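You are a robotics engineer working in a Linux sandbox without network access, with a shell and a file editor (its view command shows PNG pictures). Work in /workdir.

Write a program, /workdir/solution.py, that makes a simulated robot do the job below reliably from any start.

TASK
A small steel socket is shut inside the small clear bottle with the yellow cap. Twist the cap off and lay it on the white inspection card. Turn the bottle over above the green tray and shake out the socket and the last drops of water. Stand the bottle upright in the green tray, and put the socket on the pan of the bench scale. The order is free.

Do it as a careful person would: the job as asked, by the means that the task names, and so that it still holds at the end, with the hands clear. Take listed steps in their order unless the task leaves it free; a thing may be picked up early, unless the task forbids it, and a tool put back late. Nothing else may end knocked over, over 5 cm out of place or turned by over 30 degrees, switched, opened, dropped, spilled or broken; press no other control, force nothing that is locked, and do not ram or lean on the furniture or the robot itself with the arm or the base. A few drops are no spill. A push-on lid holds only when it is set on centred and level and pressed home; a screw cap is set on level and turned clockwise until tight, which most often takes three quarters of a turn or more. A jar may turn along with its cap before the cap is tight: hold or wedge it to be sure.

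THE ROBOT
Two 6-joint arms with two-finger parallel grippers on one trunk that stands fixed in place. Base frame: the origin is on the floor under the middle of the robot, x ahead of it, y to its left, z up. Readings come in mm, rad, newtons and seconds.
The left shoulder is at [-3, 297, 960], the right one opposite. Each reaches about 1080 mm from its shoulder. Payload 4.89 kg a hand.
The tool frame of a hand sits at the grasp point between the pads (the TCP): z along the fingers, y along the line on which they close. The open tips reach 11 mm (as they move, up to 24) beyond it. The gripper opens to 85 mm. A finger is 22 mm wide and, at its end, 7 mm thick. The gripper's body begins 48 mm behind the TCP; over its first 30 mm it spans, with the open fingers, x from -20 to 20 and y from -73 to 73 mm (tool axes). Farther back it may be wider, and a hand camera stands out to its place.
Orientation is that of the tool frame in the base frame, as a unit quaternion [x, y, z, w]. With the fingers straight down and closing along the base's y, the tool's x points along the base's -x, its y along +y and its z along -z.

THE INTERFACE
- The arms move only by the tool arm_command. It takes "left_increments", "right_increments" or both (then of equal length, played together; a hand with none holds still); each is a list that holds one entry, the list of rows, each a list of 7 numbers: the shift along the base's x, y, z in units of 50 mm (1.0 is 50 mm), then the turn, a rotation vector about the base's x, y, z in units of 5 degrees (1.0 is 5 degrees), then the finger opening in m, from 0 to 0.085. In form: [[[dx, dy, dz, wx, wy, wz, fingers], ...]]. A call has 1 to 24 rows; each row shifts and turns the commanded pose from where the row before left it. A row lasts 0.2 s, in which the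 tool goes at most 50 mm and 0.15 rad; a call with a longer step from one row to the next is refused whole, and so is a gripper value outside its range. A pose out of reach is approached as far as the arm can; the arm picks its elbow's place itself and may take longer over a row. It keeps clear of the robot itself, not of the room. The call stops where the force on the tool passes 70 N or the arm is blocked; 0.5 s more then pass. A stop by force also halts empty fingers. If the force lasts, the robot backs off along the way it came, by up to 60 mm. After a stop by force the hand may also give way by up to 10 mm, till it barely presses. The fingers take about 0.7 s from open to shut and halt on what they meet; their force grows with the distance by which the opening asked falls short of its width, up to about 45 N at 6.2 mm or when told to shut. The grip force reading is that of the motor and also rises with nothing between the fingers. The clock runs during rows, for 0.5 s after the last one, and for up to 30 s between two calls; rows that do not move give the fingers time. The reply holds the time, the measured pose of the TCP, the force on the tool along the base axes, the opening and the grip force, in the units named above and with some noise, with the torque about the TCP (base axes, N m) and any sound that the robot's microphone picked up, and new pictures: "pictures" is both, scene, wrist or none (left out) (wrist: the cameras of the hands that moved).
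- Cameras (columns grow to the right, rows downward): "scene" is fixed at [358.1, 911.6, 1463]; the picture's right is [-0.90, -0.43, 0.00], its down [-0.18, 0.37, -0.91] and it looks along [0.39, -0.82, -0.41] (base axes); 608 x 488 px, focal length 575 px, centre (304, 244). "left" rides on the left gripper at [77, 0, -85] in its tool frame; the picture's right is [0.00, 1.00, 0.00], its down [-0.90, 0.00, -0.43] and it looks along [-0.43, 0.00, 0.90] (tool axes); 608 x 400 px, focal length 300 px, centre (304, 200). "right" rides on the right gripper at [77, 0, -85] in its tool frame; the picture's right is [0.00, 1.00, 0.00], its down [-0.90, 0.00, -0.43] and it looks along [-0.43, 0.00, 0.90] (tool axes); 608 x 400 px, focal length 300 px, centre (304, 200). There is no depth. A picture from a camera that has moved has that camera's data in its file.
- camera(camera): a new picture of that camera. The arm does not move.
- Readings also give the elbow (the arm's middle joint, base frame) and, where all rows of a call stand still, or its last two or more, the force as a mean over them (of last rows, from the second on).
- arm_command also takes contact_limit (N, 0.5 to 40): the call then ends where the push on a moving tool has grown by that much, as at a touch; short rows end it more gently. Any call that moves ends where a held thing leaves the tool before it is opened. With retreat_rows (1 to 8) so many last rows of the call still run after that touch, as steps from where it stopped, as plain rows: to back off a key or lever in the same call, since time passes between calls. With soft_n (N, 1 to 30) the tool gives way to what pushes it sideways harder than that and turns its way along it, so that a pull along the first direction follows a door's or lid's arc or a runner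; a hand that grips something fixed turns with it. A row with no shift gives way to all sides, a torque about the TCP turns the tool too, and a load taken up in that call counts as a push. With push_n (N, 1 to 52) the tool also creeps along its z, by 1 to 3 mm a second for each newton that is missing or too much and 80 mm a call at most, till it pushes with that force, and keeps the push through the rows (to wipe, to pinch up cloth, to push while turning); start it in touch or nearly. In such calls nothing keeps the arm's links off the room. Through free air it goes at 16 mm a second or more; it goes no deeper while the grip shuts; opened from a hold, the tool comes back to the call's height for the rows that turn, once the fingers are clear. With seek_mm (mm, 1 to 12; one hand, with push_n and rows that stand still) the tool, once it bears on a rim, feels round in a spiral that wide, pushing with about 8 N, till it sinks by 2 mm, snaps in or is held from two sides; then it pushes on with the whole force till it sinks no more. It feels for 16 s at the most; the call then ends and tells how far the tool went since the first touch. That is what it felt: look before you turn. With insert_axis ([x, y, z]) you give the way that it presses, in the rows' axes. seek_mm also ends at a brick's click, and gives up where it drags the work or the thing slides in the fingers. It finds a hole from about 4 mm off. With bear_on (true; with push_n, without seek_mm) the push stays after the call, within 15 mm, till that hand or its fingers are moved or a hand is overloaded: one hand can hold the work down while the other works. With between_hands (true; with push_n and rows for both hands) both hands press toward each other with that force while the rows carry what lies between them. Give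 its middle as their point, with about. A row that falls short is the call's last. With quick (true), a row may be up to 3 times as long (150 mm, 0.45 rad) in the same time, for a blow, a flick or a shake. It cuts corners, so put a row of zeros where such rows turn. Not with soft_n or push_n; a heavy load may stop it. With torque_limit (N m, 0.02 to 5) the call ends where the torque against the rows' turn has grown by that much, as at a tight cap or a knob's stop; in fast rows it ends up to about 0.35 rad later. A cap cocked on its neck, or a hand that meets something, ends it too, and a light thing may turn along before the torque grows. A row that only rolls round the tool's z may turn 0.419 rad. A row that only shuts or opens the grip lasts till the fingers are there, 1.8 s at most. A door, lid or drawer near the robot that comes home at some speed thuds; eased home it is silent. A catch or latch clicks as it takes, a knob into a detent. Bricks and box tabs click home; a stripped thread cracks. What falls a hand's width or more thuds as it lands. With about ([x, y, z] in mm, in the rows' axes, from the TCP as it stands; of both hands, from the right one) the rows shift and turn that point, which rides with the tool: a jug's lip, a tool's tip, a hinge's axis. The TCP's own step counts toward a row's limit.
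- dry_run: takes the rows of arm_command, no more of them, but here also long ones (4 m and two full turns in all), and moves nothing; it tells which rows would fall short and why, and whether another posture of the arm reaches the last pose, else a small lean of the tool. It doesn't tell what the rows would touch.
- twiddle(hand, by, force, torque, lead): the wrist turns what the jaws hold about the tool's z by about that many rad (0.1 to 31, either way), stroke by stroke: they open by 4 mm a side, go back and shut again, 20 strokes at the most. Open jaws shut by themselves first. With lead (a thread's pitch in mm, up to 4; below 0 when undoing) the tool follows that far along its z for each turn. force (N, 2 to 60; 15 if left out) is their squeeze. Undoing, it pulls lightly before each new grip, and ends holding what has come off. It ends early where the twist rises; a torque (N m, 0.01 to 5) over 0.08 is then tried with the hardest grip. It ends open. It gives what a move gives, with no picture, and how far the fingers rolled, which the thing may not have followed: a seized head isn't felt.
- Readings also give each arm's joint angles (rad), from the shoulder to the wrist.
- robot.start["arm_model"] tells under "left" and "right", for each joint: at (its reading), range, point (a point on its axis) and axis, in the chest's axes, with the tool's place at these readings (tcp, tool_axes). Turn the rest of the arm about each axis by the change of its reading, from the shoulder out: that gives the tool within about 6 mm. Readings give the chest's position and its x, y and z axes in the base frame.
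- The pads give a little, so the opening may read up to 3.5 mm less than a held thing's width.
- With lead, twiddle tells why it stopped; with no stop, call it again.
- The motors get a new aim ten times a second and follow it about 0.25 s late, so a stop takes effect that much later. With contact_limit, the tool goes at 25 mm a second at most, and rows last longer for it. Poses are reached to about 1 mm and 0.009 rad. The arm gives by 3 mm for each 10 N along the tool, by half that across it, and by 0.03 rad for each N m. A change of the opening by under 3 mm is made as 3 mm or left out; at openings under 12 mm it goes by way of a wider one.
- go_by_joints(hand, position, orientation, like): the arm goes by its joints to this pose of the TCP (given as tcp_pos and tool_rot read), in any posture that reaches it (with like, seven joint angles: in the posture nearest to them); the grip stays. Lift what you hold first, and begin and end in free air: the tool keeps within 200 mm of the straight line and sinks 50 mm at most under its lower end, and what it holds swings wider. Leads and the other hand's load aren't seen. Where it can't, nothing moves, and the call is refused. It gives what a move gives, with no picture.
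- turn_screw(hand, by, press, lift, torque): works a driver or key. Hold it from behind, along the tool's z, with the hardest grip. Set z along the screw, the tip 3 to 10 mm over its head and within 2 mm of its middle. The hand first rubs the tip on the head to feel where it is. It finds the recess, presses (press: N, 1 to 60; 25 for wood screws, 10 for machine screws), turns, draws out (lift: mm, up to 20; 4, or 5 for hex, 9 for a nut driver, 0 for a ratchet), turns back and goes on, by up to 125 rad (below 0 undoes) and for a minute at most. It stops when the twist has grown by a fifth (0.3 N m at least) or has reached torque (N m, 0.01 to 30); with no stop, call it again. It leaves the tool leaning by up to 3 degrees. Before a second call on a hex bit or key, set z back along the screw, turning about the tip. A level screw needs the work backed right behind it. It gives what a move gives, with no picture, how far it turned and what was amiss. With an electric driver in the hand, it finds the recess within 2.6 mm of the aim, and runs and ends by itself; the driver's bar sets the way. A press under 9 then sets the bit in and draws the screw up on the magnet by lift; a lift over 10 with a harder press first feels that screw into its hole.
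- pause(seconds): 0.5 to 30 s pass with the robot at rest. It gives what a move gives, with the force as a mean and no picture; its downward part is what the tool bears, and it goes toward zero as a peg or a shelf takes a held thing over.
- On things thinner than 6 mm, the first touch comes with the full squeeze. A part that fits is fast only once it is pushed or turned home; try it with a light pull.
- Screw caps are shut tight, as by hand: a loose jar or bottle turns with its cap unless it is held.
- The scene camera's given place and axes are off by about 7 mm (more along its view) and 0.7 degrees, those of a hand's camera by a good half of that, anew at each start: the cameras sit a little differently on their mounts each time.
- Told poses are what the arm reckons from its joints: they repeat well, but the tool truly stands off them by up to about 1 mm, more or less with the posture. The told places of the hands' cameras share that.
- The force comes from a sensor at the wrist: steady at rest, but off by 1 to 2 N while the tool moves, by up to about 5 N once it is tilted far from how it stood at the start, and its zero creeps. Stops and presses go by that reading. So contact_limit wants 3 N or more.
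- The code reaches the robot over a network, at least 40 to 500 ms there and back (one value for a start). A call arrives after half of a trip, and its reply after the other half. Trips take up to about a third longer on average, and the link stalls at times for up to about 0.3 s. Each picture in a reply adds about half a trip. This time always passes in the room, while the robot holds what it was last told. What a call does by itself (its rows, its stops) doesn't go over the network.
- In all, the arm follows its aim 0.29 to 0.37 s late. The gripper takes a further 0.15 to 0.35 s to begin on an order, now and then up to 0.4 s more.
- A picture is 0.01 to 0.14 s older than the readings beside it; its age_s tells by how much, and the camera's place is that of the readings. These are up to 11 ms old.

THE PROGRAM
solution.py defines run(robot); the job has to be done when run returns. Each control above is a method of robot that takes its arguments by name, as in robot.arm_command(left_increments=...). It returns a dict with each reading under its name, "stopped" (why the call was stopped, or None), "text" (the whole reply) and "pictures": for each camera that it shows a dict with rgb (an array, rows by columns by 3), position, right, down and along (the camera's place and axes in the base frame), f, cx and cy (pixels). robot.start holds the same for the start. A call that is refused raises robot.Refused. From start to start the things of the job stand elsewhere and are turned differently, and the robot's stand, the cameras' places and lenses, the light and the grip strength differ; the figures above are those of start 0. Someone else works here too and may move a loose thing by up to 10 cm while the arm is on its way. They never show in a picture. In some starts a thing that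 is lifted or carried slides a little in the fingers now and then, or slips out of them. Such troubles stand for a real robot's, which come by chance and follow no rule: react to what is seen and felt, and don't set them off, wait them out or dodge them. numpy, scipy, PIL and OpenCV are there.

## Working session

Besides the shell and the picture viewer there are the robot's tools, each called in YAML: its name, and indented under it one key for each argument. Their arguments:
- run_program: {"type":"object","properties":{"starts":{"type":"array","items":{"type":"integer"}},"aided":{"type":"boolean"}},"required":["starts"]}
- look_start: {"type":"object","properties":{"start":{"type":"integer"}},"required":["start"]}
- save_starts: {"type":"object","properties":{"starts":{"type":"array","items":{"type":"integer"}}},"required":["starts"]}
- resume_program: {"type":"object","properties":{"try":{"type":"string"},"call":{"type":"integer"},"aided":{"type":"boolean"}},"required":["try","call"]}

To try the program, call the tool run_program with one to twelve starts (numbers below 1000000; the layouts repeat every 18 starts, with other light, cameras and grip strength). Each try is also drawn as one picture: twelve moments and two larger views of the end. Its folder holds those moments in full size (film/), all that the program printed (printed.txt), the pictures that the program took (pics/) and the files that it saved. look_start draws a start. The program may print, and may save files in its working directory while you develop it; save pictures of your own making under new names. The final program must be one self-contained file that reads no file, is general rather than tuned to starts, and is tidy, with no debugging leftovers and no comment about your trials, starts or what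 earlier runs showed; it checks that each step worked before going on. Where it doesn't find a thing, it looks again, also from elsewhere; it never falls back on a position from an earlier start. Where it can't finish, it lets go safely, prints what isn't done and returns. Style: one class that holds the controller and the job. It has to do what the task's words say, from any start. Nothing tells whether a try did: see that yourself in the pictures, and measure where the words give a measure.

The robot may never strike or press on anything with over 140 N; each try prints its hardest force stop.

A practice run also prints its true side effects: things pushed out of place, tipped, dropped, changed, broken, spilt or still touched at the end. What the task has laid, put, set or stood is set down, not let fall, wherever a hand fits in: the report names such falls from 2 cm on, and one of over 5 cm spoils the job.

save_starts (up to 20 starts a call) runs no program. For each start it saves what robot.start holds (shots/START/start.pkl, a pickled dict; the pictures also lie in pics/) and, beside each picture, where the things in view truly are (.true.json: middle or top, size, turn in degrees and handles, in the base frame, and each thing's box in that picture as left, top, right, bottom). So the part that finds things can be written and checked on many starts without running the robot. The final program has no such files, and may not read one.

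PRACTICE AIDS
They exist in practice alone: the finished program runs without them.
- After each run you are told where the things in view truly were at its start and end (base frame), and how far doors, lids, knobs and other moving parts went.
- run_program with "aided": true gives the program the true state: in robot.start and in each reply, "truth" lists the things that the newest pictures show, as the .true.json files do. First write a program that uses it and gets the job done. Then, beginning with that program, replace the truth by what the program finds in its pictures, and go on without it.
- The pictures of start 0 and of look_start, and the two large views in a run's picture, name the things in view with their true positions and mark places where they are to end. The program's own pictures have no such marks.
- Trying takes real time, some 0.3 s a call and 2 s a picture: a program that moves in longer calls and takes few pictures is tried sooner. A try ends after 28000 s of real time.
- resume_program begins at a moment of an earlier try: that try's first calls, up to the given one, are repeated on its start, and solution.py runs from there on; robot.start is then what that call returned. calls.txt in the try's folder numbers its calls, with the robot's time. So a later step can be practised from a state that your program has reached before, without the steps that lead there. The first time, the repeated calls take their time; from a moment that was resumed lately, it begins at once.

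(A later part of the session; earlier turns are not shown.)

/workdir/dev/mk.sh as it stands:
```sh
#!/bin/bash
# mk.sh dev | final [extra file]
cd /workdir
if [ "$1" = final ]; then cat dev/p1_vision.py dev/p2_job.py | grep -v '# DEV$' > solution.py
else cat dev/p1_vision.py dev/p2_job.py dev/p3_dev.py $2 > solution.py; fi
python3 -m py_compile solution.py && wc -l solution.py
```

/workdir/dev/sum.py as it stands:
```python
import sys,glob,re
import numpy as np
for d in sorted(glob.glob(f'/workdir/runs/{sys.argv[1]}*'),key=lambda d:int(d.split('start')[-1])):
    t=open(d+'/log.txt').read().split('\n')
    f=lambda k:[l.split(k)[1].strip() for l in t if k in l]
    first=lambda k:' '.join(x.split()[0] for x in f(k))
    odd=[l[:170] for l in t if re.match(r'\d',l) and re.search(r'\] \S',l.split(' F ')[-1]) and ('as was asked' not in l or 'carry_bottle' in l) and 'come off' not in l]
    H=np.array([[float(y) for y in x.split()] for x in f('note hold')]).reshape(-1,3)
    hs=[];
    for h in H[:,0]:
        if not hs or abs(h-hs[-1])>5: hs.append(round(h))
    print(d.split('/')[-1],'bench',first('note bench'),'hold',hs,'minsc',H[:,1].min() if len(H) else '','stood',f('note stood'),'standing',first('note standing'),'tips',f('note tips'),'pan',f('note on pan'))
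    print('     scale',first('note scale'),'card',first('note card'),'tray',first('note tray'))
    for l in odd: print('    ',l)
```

run_program:
  starts: [28,29,30,31,35,36]
  aided: true

```text
start 28: the program ran to its end; ended at 453 s after 221 calls; force stops 0; side effects: none; picture: runs/025_start28/film.png
truly, at the start (base frame, mm): water bottle middle [720.0, -370.0, 986.0], turned 0.0 degrees; card top [665.0, -224.0, 882.0], turned -31.0 degrees; green finished parts tray middle [718.0, 269.0, 896.0], turned 0.0 degrees; green finished parts tray inside top [718.0, 269.0, 884.0], turned 0.0 degrees; 10 mm socket middle [720.0, -370.0, 898.0], turned 0.0 degrees; bench scale pan top [738.0, 40.0, 898.0], turned -90.0 degrees; bench scale tare button middle [634.0, -15.0, 899.0], slid to -0.0 (shut 0.0, open 2.0); bench scale middle [720.0, 40.0, 889.0], turned -90.0 degrees
truly, at the end (base frame, mm): water bottle middle [610.0, 204.0, 990.0], turned 48.0 degrees; card top [665.0, -224.0, 882.0], turned -31.0 degrees; green finished parts tray middle [718.0, 269.0, 896.0], turned 0.0 degrees; green finished parts tray inside top [718.0, 269.0, 884.0], turned 0.0 degrees; 10 mm socket middle [737.0, 39.0, 906.0], turned 90.0 degrees; bench scale pan top [738.0, 40.0, 898.0], turned -90.0 degrees; lid middle [662.0, -222.0, 889.0], turned -174.0 degrees; inspection card middle [665.0, -224.0, 881.0], turned -117.0 degrees; rubber stamp middle [860.0, -180.0, 919.0], turned -80.0 degrees; bench scale tare button middle [634.0, -15.0, 899.0], slid to -0.0 (shut 0.0, open 2.0); bench scale middle [720.0, 40.0, 889.0], turned -90.0 degrees; ink pad middle [888.0, -55.0, 888.0], turned 0.0 degrees; marker pen middle [980.0,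 -200.0, 889.0], turned 20.0 degrees
truly, parts that move: bench scale tare button slides from 0 (shut) to 2 (open) mm: -0 at the start, -0 to -0 on the way, -0 at the end
DROP at [ 719.9 -369.3 1131.8]
Trying to twist the cap off: lost (injected)
The job is done.

start 29: the program ran to its end; ended at 407 s after 219 calls; force stops 0; side effects: none; picture: runs/025_start29/film.png
truly, at the start (base frame, mm): water bottle middle [770.0, -370.0, 986.0], turned 0.0 degrees; card top [662.0, -382.0, 882.0], turned 3.0 degrees; green finished parts tray middle [780.0, 300.0, 896.0], turned -170.0 degrees; green finished parts tray inside top [780.0, 300.0, 884.0], turned -170.0 degrees; 10 mm socket middle [770.0, -370.0, 898.0], turned 0.0 degrees; bench scale pan top [788.0, 40.0, 898.0], turned -90.0 degrees
truly, at the end (base frame, mm): water bottle middle [909.0, 257.0, 990.0], turned 58.0 degrees; card top [662.0, -382.0, 882.0], turned 2.0 degrees; green finished parts tray middle [780.0, 300.0, 896.0], turned -170.0 degrees; green finished parts tray inside top [780.0, 300.0, 884.0], turned -170.0 degrees; 10 mm socket middle [787.0, 39.0, 906.0], turned 90.0 degrees; bench scale pan top [788.0, 40.0, 898.0], turned -90.0 degrees; lid middle [663.0, -382.0, 889.0], turned -110.0 degrees; inspection card middle [662.0, -382.0, 881.0], turned -84.0 degrees; bench scale middle [770.0, 40.0, 889.0], turned -90.0 degrees; rubber stamp middle [910.0, -180.0, 919.0], turned -80.0 degrees; turned blank middle [720.0, 560.0, 926.0], turned 0.0 degrees; bench scale tare button middle [684.0, -15.0, 899.0], slid to -0.0 (shut 0.0, open 2.0); turned blank middle [920.0, 560.0, 926.0], turned 0.0 degrees; data sheet middle [1170.0, 140.0, 985.0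], its own corners [[1134.0, 213.0, 888.0], [1135.0, 67.0, 888.0], [1206.0, 67.0, 1081.0], [1206.0, 213.0, 1081.0]], 38% lying open
truly, parts that move: bench scale tare button slides from 0 (shut) to 2 (open) mm: -0 at the start, -0 to -0 on the way, -0 at the end; socket switch turns from -7 (shut) to 7 (open) degrees: -7 at the start, -7 to -7 on the way, -7 at the end; second socket switch turns from -7 (shut) to 7 (open) degrees: 7 at the start, 7 to 7 on the way, 7 at the end
DROP at [ 742.4 -339.1 1180.9]
Trying to twist the cap off: lost (injected)
The job is done.

start 30: the program ran to its end; ended at 410 s after 255 calls; force stops 0; side effects: none; picture: runs/025_start30/film.png
truly, at the start (base frame, mm): water bottle middle [720.0, -370.0, 986.0], turned 0.0 degrees; card top [743.0, -142.0, 882.0], turned -53.0 degrees; green finished parts tray middle [712.0, 317.0, 896.0], turned 13.0 degrees; green finished parts tray inside top [712.0, 317.0, 884.0], turned 13.0 degrees; 10 mm socket middle [720.0, -370.0, 898.0], turned 0.0 degrees; bench scale pan top [738.0, 40.0, 898.0], turned -90.0 degrees; bench scale tare button middle [634.0, -15.0, 899.0], slid to -0.0 (shut 0.0, open 2.0); bench scale middle [720.0, 40.0, 889.0], turned -90.0 degrees
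truly, at the end (base frame, mm): water bottle middle [803.0, 404.0, 990.0], turned 57.0 degrees; card top [743.0, -142.0, 882.0], turned -53.0 degrees; green finished parts tray middle [712.0, 317.0, 896.0], turned 12.0 degrees; green finished parts tray inside top [712.0, 317.0, 884.0], turned 12.0 degrees; 10 mm socket middle [738.0, 40.0, 906.0], turned 90.0 degrees; bench scale pan top [738.0, 40.0, 898.0], turned -90.0 degrees; lid middle [742.0, -142.0, 889.0], turned -98.0 degrees; inspection card middle [743.0, -142.0, 881.0], turned -139.0 degrees; rubber stamp middle [860.0, -180.0, 919.0], turned -80.0 degrees; bench scale tare button middle [634.0, -15.0, 899.0], slid to -0.0 (shut 0.0, open 2.0); ink pad middle [888.0, -55.0, 888.0], turned 0.0 degrees; bench scale middle [720.0, 40.0, 889.0], turned -90.0 degrees; turned blank middle [670.0, 560.0, 926.0], turned 0.0 degrees; turned blank middle [870.0, 560.0, 926.0], turned 0.0 degrees; marker pen middle [980.0, -200.0, 889.0], turned 20.0 degrees; blue blank tray middle [770.0, 620.0, 896.0], turned 0.0 degrees
truly, parts that move: bench scale tare button slides from 0 (shut) to 2 (open) mm: -0 at the start, -0 to -0 on the way, -0 at the end
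DROP at [ 724.5 -376.7 1131.4]
Trying to twist the cap off: lost (injected)
Trying to lay the cap on the card: the right hand lost what it held
The job is done.

start 31: the program ran to its end; ended at 434 s after 239 calls; force stops 0; side effects: none; picture: runs/025_start31/film.png
truly, at the start (base frame, mm): water bottle middle [720.0, -370.0, 986.0], turned 0.0 degrees; card top [722.0, -177.0, 882.0], turned 18.0 degrees; green finished parts tray middle [819.0, 320.0, 896.0], turned -2.0 degrees; green finished parts tray inside top [819.0, 320.0, 884.0], turned -2.0 degrees; 10 mm socket middle [720.0, -370.0, 898.0], turned 0.0 degrees; bench scale pan top [738.0, 40.0, 898.0], turned -90.0 degrees; lid middle [720.0, -370.0, 1090.0], turned 0.0 degrees
truly, at the end (base frame, mm): water bottle middle [929.0, 253.0, 990.0], turned 45.0 degrees; card top [722.0, -177.0, 882.0], turned 18.0 degrees; green finished parts tray middle [819.0, 320.0, 896.0], turned -2.0 degrees; green finished parts tray inside top [819.0, 320.0, 884.0], turned -2.0 degrees; 10 mm socket middle [737.0, 40.0, 906.0], turned 90.0 degrees; bench scale pan top [738.0, 40.0, 898.0], turned -90.0 degrees; lid middle [722.0, -175.0, 889.0], turned -147.0 degrees; inspection card middle [722.0, -177.0, 881.0], turned -68.0 degrees; rubber stamp middle [860.0, -180.0, 919.0], turned -80.0 degrees; bench scale tare button middle [634.0, -15.0, 899.0], slid to -0.0 (shut 0.0, open 2.0); ink pad middle [888.0, -55.0, 888.0], turned 0.0 degrees; bench scale middle [720.0, 40.0, 889.0], turned -90.0 degrees; marker pen middle [980.0, -200.0, 889.0], turned 20.0 degrees; second socket switch middle [1186.0, 285.0, 1147.0], turned to 7.0 degrees (shut -7.0, open 7.0);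 data sheet middle [1120.0, 140.0, 985.0], its own corners [[1084.0, 213.0, 888.0], [1085.0, 67.0, 888.0], [1156.0, 67.0, 1081.0], [1156.0, 213.0, 1081.0]], 38% lying open; turned blank middle [870.0, 560.0, 926.0], turned 0.0 degrees
truly, parts that move: bench scale tare button slides from 0 (shut) to 2 (open) mm: -0 at the start, -0 to -0 on the way, -0 at the end; second socket switch turns from -7 (shut) to 7 (open) degrees: 7 at the start, 7 to 7 on the way, 7 at the end; socket switch turns from -7 (shut) to 7 (open) degrees: -7 at the start, -7 to -7 on the way, -7 at the end
DROP at [ 730.9 -395.1 1182.9]
Trying to twist the cap off: lost (injected)
The job is done.

start 35: the program ran to its end; ended at 542 s after 340 calls; force stops 0; side effects: none; picture: runs/025_start35/film.png
truly, at the start (base frame, mm): water bottle middle [720.0, -370.0, 986.0], turned 0.0 degrees; card top [597.0, -224.0, 882.0], turned 3.0 degrees; green finished parts tray middle [818.0, 309.0, 896.0], turned -172.0 degrees; green finished parts tray inside top [818.0, 309.0, 884.0], turned -172.0 degrees; 10 mm socket middle [720.0, -370.0, 898.0], turned 0.0 degrees; bench scale pan top [738.0, 40.0, 898.0], turned -90.0 degrees; lid middle [720.0, -370.0, 1090.0], turned 0.0 degrees; bench scale tare button middle [634.0, -15.0, 899.0], slid to -0.0 (shut 0.0, open 2.0); inspection card middle [597.0, -224.0, 881.0], turned -83.0 degrees
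truly, at the end (base frame, mm): water bottle middle [927.0, 398.0, 990.0], turned 56.0 degrees; card top [597.0, -224.0, 882.0], turned 3.0 degrees; green finished parts tray middle [818.0, 309.0, 896.0], turned -172.0 degrees; green finished parts tray inside top [818.0, 309.0, 884.0], turned -172.0 degrees; 10 mm socket middle [744.0, 38.0, 906.0], turned -90.0 degrees; bench scale pan top [738.0, 40.0, 898.0], turned -90.0 degrees; bench scale middle [720.0, 40.0, 889.0], turned -90.0 degrees; bench scale tare button middle [634.0, -15.0, 899.0], slid to -0.0 (shut 0.0, open 2.0); ink pad middle [888.0, -55.0, 888.0], turned 0.0 degrees; rubber stamp middle [860.0, -180.0, 919.0], turned -80.0 degrees; lid middle [598.0, -224.0, 889.0], turned -180.0 degrees; inspection card middle [597.0, -224.0, 881.0], turned -83.0 degrees; inspection card middle [1000.0, -20.0, 881.0], turned -97.0 degrees; marker pen middle [980.0, -200.0, 889.0], turned 20.0 degrees; data sheet middle [1120.0, 140.0, 985.0], its own corners [[1084.0, 213.0, 888.0], [1085.0, 67.0, 888.0], [1156.0, 67.0, 1081.0], [1156.0, 213.0, 1081.0]], 38% lying open; data sheet stand middle [1120.0, 140.0, 971.0], turned -90.0 degrees
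truly, parts that move: bench scale tare button slides from 0 (shut) to 2 (open) mm: -0 at the start, -0 to -0 on the way, -0 at the end; second socket switch turns from -7 (shut) to 7 (open) degrees: 7 at the start, 7 to 7 on the way, 7 at the end; socket switch turns from -7 (shut) to 7 (open) degrees: -7 at the start, -7 to -7 on the way, -7 at the end
The job is done.
foot [888. 366. 892.] [76.7 44.6] -145.0 bottle 48.836561602994756
  -> True [735.  41. 906.] 46 [818.0, 309.0, 896.0]
far [929. 233. 892.] [ 94.6 -94.9] -138.0 bottle 163.37120595395695
  -> True [744.  38. 906.] 43 [818.0, 309.0, 896.0]

start 36: the program ran to its end; ended at 600 s after 331 calls; force stops 0; side effects: none; picture: runs/025_start36/film.png
truly, at the start (base frame, mm): water bottle middle [720.0, -370.0, 986.0], turned 0.0 degrees; card top [748.0, -140.0, 882.0], turned -83.0 degrees; green finished parts tray middle [770.0, 320.0, 896.0], turned 0.0 degrees; green finished parts tray inside top [770.0, 320.0, 884.0], turned 0.0 degrees; 10 mm socket middle [720.0, -370.0, 898.0], turned 0.0 degrees; bench scale pan top [738.0, 40.0, 898.0], turned -90.0 degrees; lid middle [720.0, -370.0, 1090.0], turned 0.0 degrees; bench scale tare button middle [634.0, -15.0, 899.0], slid to -0.0 (shut 0.0, open 2.0)
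truly, at the end (base frame, mm): water bottle middle [879.0, 386.0, 990.0], turned 50.0 degrees; card top [748.0, -140.0, 882.0], turned -83.0 degrees; green finished parts tray middle [770.0, 320.0, 896.0], turned 0.0 degrees; green finished parts tray inside top [770.0, 320.0, 884.0], turned 0.0 degrees; 10 mm socket middle [736.0, 41.0, 906.0], turned 90.0 degrees; bench scale pan top [738.0, 40.0, 898.0], turned -90.0 degrees; bench scale middle [720.0, 40.0, 889.0], turned -90.0 degrees; bench scale tare button middle [634.0, -15.0, 899.0], slid to -0.0 (shut 0.0, open 2.0); lid middle [748.0, -140.0, 889.0], turned -180.0 degrees; inspection card middle [748.0, -140.0, 881.0], turned -169.0 degrees; ink pad middle [888.0, -55.0, 888.0], turned 0.0 degrees; rubber stamp middle [860.0, -180.0, 919.0], turned -80.0 degrees; inspection card middle [1000.0, -20.0, 881.0], turned -97.0 degrees; marker pen middle [980.0, -200.0, 889.0], turned 20.0 degrees; data sheet middle [1120.0, 140.0, 985.0], its own corners [[1084.0, 213.0, 888.0], [1085.0, 67.0, 888.0], [1156.0, 67.0, 1081.0], [1156.0, 213.0, 1081.0]], 38% lying open; data sheet stand middle [1120.0, 140.0, 971.0], turned -90.0 degrees
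truly, parts that move: bench scale tare button slides from 0 (shut) to 2 (open) mm: -0 at the start, -0 to -0 on the way, -0 at the end; second socket switch turns from -7 (shut) to 7 (open) degrees: 7 at the start, 7 to 7 on the way, 7 at the end; socket switch turns from -7 (shut) to 7 (open) degrees: -7 at the start, -7 to -7 on the way, -7 at the end
The job is done.
setup bench2 the left hand stopped: it fell short of its aim
bench2 [693. -69. 888.] [ -71.9 -389.4] 82.0 bottle 489.89161401320536
  -> True [742.  39. 906.] 54 [770.0, 320.0, 896.0]
bench3 [675. 148. 888.] [ -92.7 -169.3] 159.0 bottle 310.3059563911103
  -> True [736.  41. 906.] 77 [770.0, 320.0, 896.0]
```

```bash
cd /workdir && grep -n "put/bench2\|hover/put\|rise/put" runs/025_start36/log.txt | head -6 | cut -c1-200; grep -n -B6 -A3 "hover/put" runs/025_start36/log.txt | head -24| cut -c1-160; python3 dev/sum.py 025 | cut -c1-260; dev/mk.sh dev
```

```text
299:215 387.8 rise/put left [ 731.5   39.3 1148.9] w 17.1 F [-0.4, -0.3, -0.5]  
300:216 390.4 hover/put left [ 688.   -48.6 1148.8] w 17.1 F [-0.2, 0.0, 0.3]  
301:217 392.1 hover/put left [ 703.8  -61.5 1048.9] w 17.1 F [-5.5, 2.1, 2.2]  
302:218 393.3 hover/put left [ 703.8  -61.6 1048.7] w 17.1 F [-5.9, 1.7, 2.1]  
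367:275 500.5 rise/put left [ 740.4   37.5 1150.9] w 17.1 F [-0.8, 0.0, 0.5]  
368:276 506.6 hover/put left [ 676.9  149.9 1149.6] w 17.1 F [-0.2, -0.3, 0.5]  
294-210 380.7 pick_up/fetch left [731.6  39.5 924.2] w 36.9 F [-0.1, -0.2, 1.6]  
295-   note tips [0. 0. 0.] 37.0 -1.0
296-212 382.1 pick_up/fetch left [731.6  39.5 924.3] w 36.9 F [-0.1, -0.3, 1.2]  
297-213 383.9 grip/pick_up left [731.6  39.5 924.3] w 17.1 F [-0.5, -0.5, 1.5]  
298-214 385.4 rise/fetch left [731.7  39.5 955.4] w 17.1 F [0.0, -0.3, 0.1]  
299-215 387.8 rise/put left [ 731.5   39.3 1148.9] w 17.1 F [-0.4, -0.3, -0.5]  
300:216 390.4 hover/put left [ 688.   -48.6 1148.8] w 17.1 F [-0.2, 0.0, 0.3]  
301:217 392.1 hover/put left [ 703.8  -61.5 1048.9] w 17.1 F [-5.5, 2.1, 2.2]  
302:218 393.3 hover/put left [ 703.8  -61.6 1048.7] w 17.1 F [-5.9, 1.7, 2.1]  
303-219 396.1 grip/experiment left [ 703.7  -62.1 1048. ] w 55.5 F [-2.4, 1.0, 0.6]  ['heard: thud']
304-220 398.0 rise/experiment left [ 693.3  -53.1 1149.6] w 55.5 F [0.0, -0.2, 0.0]  
305-      [81] truth 10 mm socket [693. -69. 888.] yaw 82.0 tilt 90
--
362-270 492.2 pick_up/fetch left [740.6  37.7 925.7] w 37.2 F [-0.6, -0.3, 1.0]  
363-   note tips [0. 0. 0.] 37.0 -1.0
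364-272 493.6 pick_up/fetch left [740.6  37.7 925.8] w 37.2 F [-0.2, -0.1, 0.9]  
365-273 495.5 grip/pick_up left [740.6  37.7 925.8] w 17.1 F [-0.4, -0.8, 1.0]  
366-274 497.9 rise/fetch left [740.3  37.8 957.4] w 17.1 F [-0.4, -0.2, -0.2]  
367-275 500.5 rise/put left [ 740.4   37.5 1150.9] w 17.1 F [-0.8, 0.0, 0.5]  
368:276 506.6 hover/put left [ 676.9  149.9 1149.6] w 17.1 F [-0.2, -0.3, 0.5]  
369:277 508.9 hover/put left [675.9 149.9 925.8] w 17.1 F [-0.8, -0.6, 0.7]  
370-278 512.9 feel_down/put left [676.4 149.7 907.9] w 17.1 F [-0.2, -0.4, 1.2] stopped in row 17 (left hand): the force on the tool changed by as much as was a
371-279 514.1 feel_down/put left [676.5 149.7 907.9] w 17.1 F [-0.4, 0.0, 1.0]  
372-280 515.8 grip/put left [676.5 149.7 907.9] w 24.8 F [0.1, -0.4, 0.7]  
025_start28 bench 880.7 hold [105, 111, 106] minsc 0.58 stood ['[  2.1  -2.3 105.4] 1.0'] standing 1.39 0.75 tips ['[0. 0. 0.] 37.0 -1.0'] pan ['[ 0.3 -0.5 27.5]']
     scale 0.99 0.85 0.91 0.99 card 1.0 1.0 0.87 1.0 1.0 tray 1.0 0.84 0.85 0.93 0.88 0.95 0.86 0.62 0.34
025_start29 bench 880.5 hold [108] minsc 0.55 stood ['[  1.7  -4.1 104.9] 1.0'] standing 1.21 0.56 tips ['[0. 0. 0.] 37.0 -1.0'] pan ['[-0.2 -0.8 27.1]']
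     scale 0.97 0.85 0.89 0.96 card 1.0 1.0 0.91 1.0 1.0 tray 1.0 0.81 0.81 0.94 0.69 0.92 0.87 0.75 0.55
     43 125.8 unscrew/open_bottle right [ 743.  -337.6 1119. ] w 47.2 F [0.1, -0.2, 0.6] it turns too hard, or the strokes slip, at about 1.33 N m ['fingers rolled: -2.915', '
025_start30 bench 880.3 hold [107] minsc 0.6 stood ['[  1.    3.6 104.8] 1.0'] standing 1.38 0.62 tips ['[0. 0. 0.] 50.0 -1.0', '[0. 0. 0.] 50.0 -1.0', '[0. 0. 0.] 37.0 -1.0'] pan ['[-0.2  0.7 27.9]']
     scale 1.0 0.82 0.9 0.96 card 0.4 1.0 1.0 0.85 1.0 1.0 tray 1.0 0.83 0.0 0.0 0.0 0.77 0.0 0.0 0.0 0.83 0.82 0.93 0.93 0.93 0.82 0.6 0.49
     95 182.3 hover/settle_over right [ 660.  -258.2 1196. ] w 0.0 F [-0.1, 0.1, 0.1] stopped in row 4 (right hand): the held thing left the tool; the commanded pose is now th
025_start31 bench 880.3 hold [106] minsc 0.63 stood ['[ -4.   -0.3 105.9] 1.0'] standing 1.05 0.63 tips ['[0. 0. 0.] 50.0 -1.0', '[0. 0. 0.] 37.0 -1.0'] pan ['[ 0.5  0.9 26.7]']
     scale 0.99 0.84 0.9 0.97 card 0.31 1.0 1.0 0.88 1.0 1.0 tray 1.0 0.75 0.0 0.0 0.0 0.77 0.76 0.92 0.69 0.97 0.85 0.55 0.37
025_start35 bench 880.5 hold [106] minsc 0.61 stood ['[ -1.5   0.3 104.4] 1.0'] standing 1.07 0.6 tips ['[0. 0. 0.] 37.0 -1.0', '[0. 0. 0.] 37.0 -1.0', '[0. 0. 0.] 48.0 -0.9', '[0. 0. 0.] 37.0 -1.0', '[0. 0. 0.] 29.0 -0.99'] pan ['[ 0.7  1.3 26.7]', '[ 0.8  2.
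     scale 1.0 0.85 0.9 0.97 0.85 0.89 0.84 0.9 card 0.79 1.0 0.91 1.0 1.0 tray 1.0 0.69 0.71 0.91 0.9 0.95 0.73 0.57 0.35 0.71 0.42 0.29 0.88 0.71 0.57 0.38 0.12 0.23 0.0 0.88 0.69 0.57 0.45
025_start36 bench 880.5 hold [109] minsc 0.65 stood ['[ -5.8   1.9 105.6] 1.0'] standing 1.28 0.68 tips ['[0. 0. 0.] 37.0 -1.0', '[0. 0. 0.] 37.0 -1.0', '[0. 0. 0.] 48.0 -1.0', '[0. 0. 0.] 37.0 -1.0', '[0. 0. 0.] 37.0 -1.0'] pan ['[-0.   0.9 26.2]', '[ 0.2 -0.
     scale 0.96 0.85 0.91 0.97 0.82 0.89 0.85 0.91 card 1.0 1.0 0.81 1.0 1.0 tray 1.0 0.82 0.82 0.92 0.97 0.79 0.64 0.31 0.69 0.38 0.34 0.86 0.31 0.06 0.0 0.03 0.0 0.22 0.0 0.86 0.62 0.42 0.84 0.38 0.32
1134 solution.py
```

```bash
cd /workdir && ls runs/025_start36 | head; sed -n '215,220p' runs/025_start36/calls.txt | cut -c1-400; grep -n "hover/put" runs/024_start36/log.txt | head -4 | cut -c1-200; grep -h "fell short" runs/0*/printed.txt | sort | uniq -c; sed -n '56,68p' runs/025_start29/log.txt | cut -c1-220;  grep -n "unscrew" runs/025_start29/log.txt runs/025_start28/log.txt runs/025_start30/log.txt| cut -c1-240
```

```text
calls.txt
film
film.png
log.pkl
log.txt
pics
printed.txt
solution.py
215 387.8 s arm_command
216 390.4 s arm_command
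217 392.1 s arm_command
218 393.3 s arm_command
219 396.1 s arm_command
220 398.0 s arm_command
319:230 402.6 hover/put left [ 688.8  -49.1 1150.3] w 17.1 F [0.1, 0.1, 0.1]  
320:231 404.4 hover/put left [ 705.   -62.  1049.9] w 17.1 F [-6.9, 3.8, 3.9]  
321:232 405.6 hover/put left [ 705.   -62.  1049.8] w 17.1 F [-6.4, 3.4, 3.7]  
      2 Trying to put the socket on the scale: the left hand stopped: it fell short of its aim
      1 Trying to shake the socket and the water out over the tray: the left hand stopped: it fell short of its aim
      3 Trying to stand the bottle in the tray: the left hand stopped: it fell short of its aim
      1 Trying to weigh: the left hand stopped: it fell short of its aim
      2 setup bench2 the left hand stopped: it fell short of its aim
   note hold 108.26 0.55 -2.15
49 162.1 carry_bottle/lay_cap left [ 742.6 -293.5 1038.3] w 58.4 F [3.2, -5.2, 2.1]  
      [11] truth water bottle [ 746. -297. 1039.] yaw 6.0 tilt 1
      [11] truth 10 mm socket [ 747. -298.  951.] yaw 6.0 tilt 1
   note hold 108.25 0.58 -2.15
51 164.8 carry_bottle/lay_cap left [ 744.8 -252.1 1038.2] w 58.4 F [2.6, -5.3, 1.9]  
      [12] truth water bottle [ 748. -255. 1040.] yaw 10.0 tilt 1
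      [12] truth 10 mm socket [ 750. -256.  951.] yaw 10.0 tilt 1
   note hold 108.28 0.6 -2.36
53 167.6 carry_bottle/lay_cap left [ 746.9 -210.5 1038.1] w 58.4 F [2.6, -5.3, 1.9]  
      [13] truth water bottle [ 751. -213. 1039.] yaw 14.0 tilt 1
      [13] truth 10 mm socket [ 752. -214.  951.] yaw 14.0 tilt 1
   note hold 108.29 0.61 -2.37
runs/025_start29/log.txt:38:34 73.6 unscrew/open_bottle right [ 742.4 -339.1 1117.6] w 31.2 F [0.1, 0.1, -0.4] it has come off its thread and is still held ['fingers rolled: -5.76', 'strokes: 3']
runs/025_start29/log.txt:39:35 75.1 unscrew/open_bottle right [ 742.5 -339.  1133. ] w 31.2 F [0.3, 0.0, -0.5]  
runs/025_start29/log.txt:48:43 125.8 unscrew/open_bottle right [ 743.  -337.6 1119. ] w 47.2 F [0.1, -0.2, 0.6] it turns too hard, or the strokes slip, at about 1.33 N m ['fingers rolled: -2.915', 'strokes: 4']
runs/025_start29/log.txt:49:44 150.6 unscrew/open_bottle right [ 743.6 -338.  1125.7] w 31.7 F [0.1, -0.2, -0.4] it has come off its thread and is still held ['fingers rolled: -5.061', 'strokes: 3']
runs/025_start29/log.txt:50:45 152.0 unscrew/open_bottle right [ 743.6 -338.  1141.3] w 31.7 F [0.9, -0.2, -1.0]  
runs/025_start28/log.txt:35:31 80.2 unscrew/open_bottle right [ 719.9 -369.3 1116.8] w 31.3 F [0.3, 0.4, 0.0] it has come off its thread and is still held ['fingers rolled: -5.585', 'strokes: 3']
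runs/025_start28/log.txt:36:32 82.0 unscrew/open_bottle right [ 720.3 -369.2 1132.4] w 31.3 F [0.7, 0.1, -0.5]  
runs/025_start28/log.txt:37:33 83.8 grip/unscrew right [ 720.3 -369.2 1132.3] w 47.2 F [0.3, 0.1, -0.4]  
runs/025_start28/log.txt:38:34 86.0 grip/unscrew right [ 720.3 -369.2 1132.4] w 0.0 F [0.6, -0.1, -0.5]  
runs/025_start28/log.txt:44:39 112.7 unscrew/open_bottle right [ 720.7 -369.2 1122.8] w 31.3 F [0.4, 0.3, -0.1] it has come off its thread and is still held ['fingers rolled: -3.142', 'strokes: 2']
runs/025_start28/log.txt:45:40 114.6 unscrew/open_bottle right [ 720.6 -369.  1138.1] w 31.3 F [0.4, 0.2, -1.0]  
runs/025_start30/log.txt:33:29 70.5 unscrew/open_bottle right [ 720.5 -370.7 1116.4] w 31.2 F [-0.2, -0.2, -0.4] it has come off its thread and is still held ['fingers rolled: -5.585', 'strokes: 3']
runs/025_start30/log.txt:34:30 72.0 unscrew/open_bottle right [ 720.5 -370.9 1132. ] w 31.2 F [0.0, -0.1, -0.6]  
runs/025_start30/log.txt:35:31 72.9 unscrew/open_bottle right [ 724.2 -377.1 1132. ] w 31.2 F [-0.1, 0.2, -0.2]  
runs/025_start30/log.txt:36:32 74.5 grip/unscrew right [ 724.2 -377.  1132.1] w 47.2 F [-0.2, 0.4, 0.1]  ['heard: thud']
runs/025_start30/log.txt:37:33 76.4 grip/unscrew right [ 724.2 -377.  1132.1] w 0.0 F [0.1, 0.1, 0.0]  
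```

```bash
cd /workdir && cat > solution.py <<'E'
import numpy as np
def run(robot):
    print(robot.start['left_tcp_pos'], robot.start['left_joint angles'])
    d = (np.array([728, -75, 925.]) - robot.start['left_tcp_pos']) / 7 / 50
    rows = [[*d, 0, 0, 0, 0.0]] * 7
    print(robot.dry_run(left_increments=[rows])['text'][-900:])
    r = robot.arm_command(left_increments=[rows], pictures='scene')
    print(r['text'][:1200])
E
```

```text
(no output)
```

resume_program:
  try: "025_start36"
  call: 216

```text
start 36: the program ran to its end; ended at 393 s after 2 calls; force stops 0; side effects: socket is still touched; picture: runs/026_start36/film.png
truly, at the start (base frame, mm): water bottle middle [720.0, -370.0, 986.0], turned 0.0 degrees; card top [748.0, -140.0, 882.0], turned -83.0 degrees; green finished parts tray middle [770.0, 320.0, 896.0], turned 0.0 degrees; green finished parts tray inside top [770.0, 320.0, 884.0], turned 0.0 degrees; 10 mm socket middle [720.0, -370.0, 898.0], turned 0.0 degrees; bench scale pan top [738.0, 40.0, 898.0], turned -90.0 degrees; lid middle [720.0, -370.0, 1090.0], turned 0.0 degrees; bench scale tare button middle [634.0, -15.0, 899.0], slid to -0.0 (shut 0.0, open 2.0)
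truly, at the end (base frame, mm): water bottle middle [879.0, 386.0, 990.0], turned 50.0 degrees; card top [748.0, -140.0, 882.0], turned -83.0 degrees; green finished parts tray middle [770.0, 320.0, 896.0], turned 0.0 degrees; green finished parts tray inside top [770.0, 320.0, 884.0], turned 0.0 degrees; 10 mm socket middle [707.0, -67.0, 1032.0], turned 30.0 degrees; bench scale pan top [738.0, 40.0, 898.0], turned -90.0 degrees; bench scale tare button middle [634.0, -15.0, 899.0], slid to -0.0 (shut 0.0, open 2.0); lid middle [748.0, -140.0, 889.0], turned -180.0 degrees; bench scale middle [720.0, 40.0, 889.0], turned -90.0 degrees; inspection card middle [748.0, -140.0, 881.0], turned -169.0 degrees; rubber stamp middle [860.0, -180.0, 919.0], turned -80.0 degrees; ink pad middle [888.0, -55.0, 888.0], turned 0.0 degrees; inspection card middle [1000.0, -20.0, 881.0], turned -97.0 degrees; marker pen middle [980.0, -200.0, 889.0], turned 20.0 degrees; marker pen middle [1060.0, -240.0, 889.0], turned 50.0 degrees
truly, parts that move: bench scale tare button slides from 0 (shut) to 2 (open) mm: -0 at the start, -0 to -0 on the way, -0 at the end; left workbench drawer slides from 0 (shut) to 385 (open) mm: 0 at the start, 0 to 0 on the way, 0 at the end; second socket switch turns from -7 (shut) to 7 (open) degrees: 7 at the start, 7 to 7 on the way, 7 at the end
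[687.9, -48.6, 1148.9] [0.469, 0.792, 0.0, 0.433, 1.229, 1.573, -0.529]
left hand would fall short: row 4, 5, 6, 7 (row 4: the arm would meet the other arm; short by 29.0 mm and 0.0 rad; no clear posture reaches the last pose from here; it does with the tool turned by [0.14, -0.227, 0.0] rad about the base axes)
time: 392.3
left_tcp_pos: [704.8, -61.4, 1050.6]
left_tool_rot: [0.48, 0.877, 0.001, 0.015]
left_wrist_force: [-5.9, 2.1, 3.7]
left_wrist_torque: [-0.37, -0.81, -0.12]
left_grip_width: 17.1
left_grip_force: 43.1
left_joint angles: [0.475, 0.766, 0.0, 0.745, 1.543, 1.571, -0.527]
left_elbow: [319.0, 279.1, 1265.9]
left hand out of reach, approached as far as the arm can: row 4 (row 4: the arm would meet the other arm; short by 29.0 mm and 0.0 rad)
right_tcp_pos: [749.5, -141.1, 1148.2]
right_tool_rot: [0.008, 1.0, -0.006, 0.0]
right_wrist_force: [6.6, -2.2, -3.5]
right_wrist_torque: [-0.15, 0.17, -0.25]
right_grip_width: 55.5
right_grip_force: 0.1
right_joint angles: [0.208, 0.63, 0.0, 0.716, 1.344, 1.581, 0.223]
right_elbow: [303.9, -362.3, 1302.9]
left joints allow a turn about the tool's z of: [2.443, -3.491]
chest position: [0.2, -0.1, 960.0]
chest axes: [[1.0, 0.0, 0.0], [0.0, 1.0, 0.0001], [0.0, -0.0001, 1.0]]
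```

```bash
cd /workdir && dev/mk.sh dev
```

```text
1134 solution.py
```

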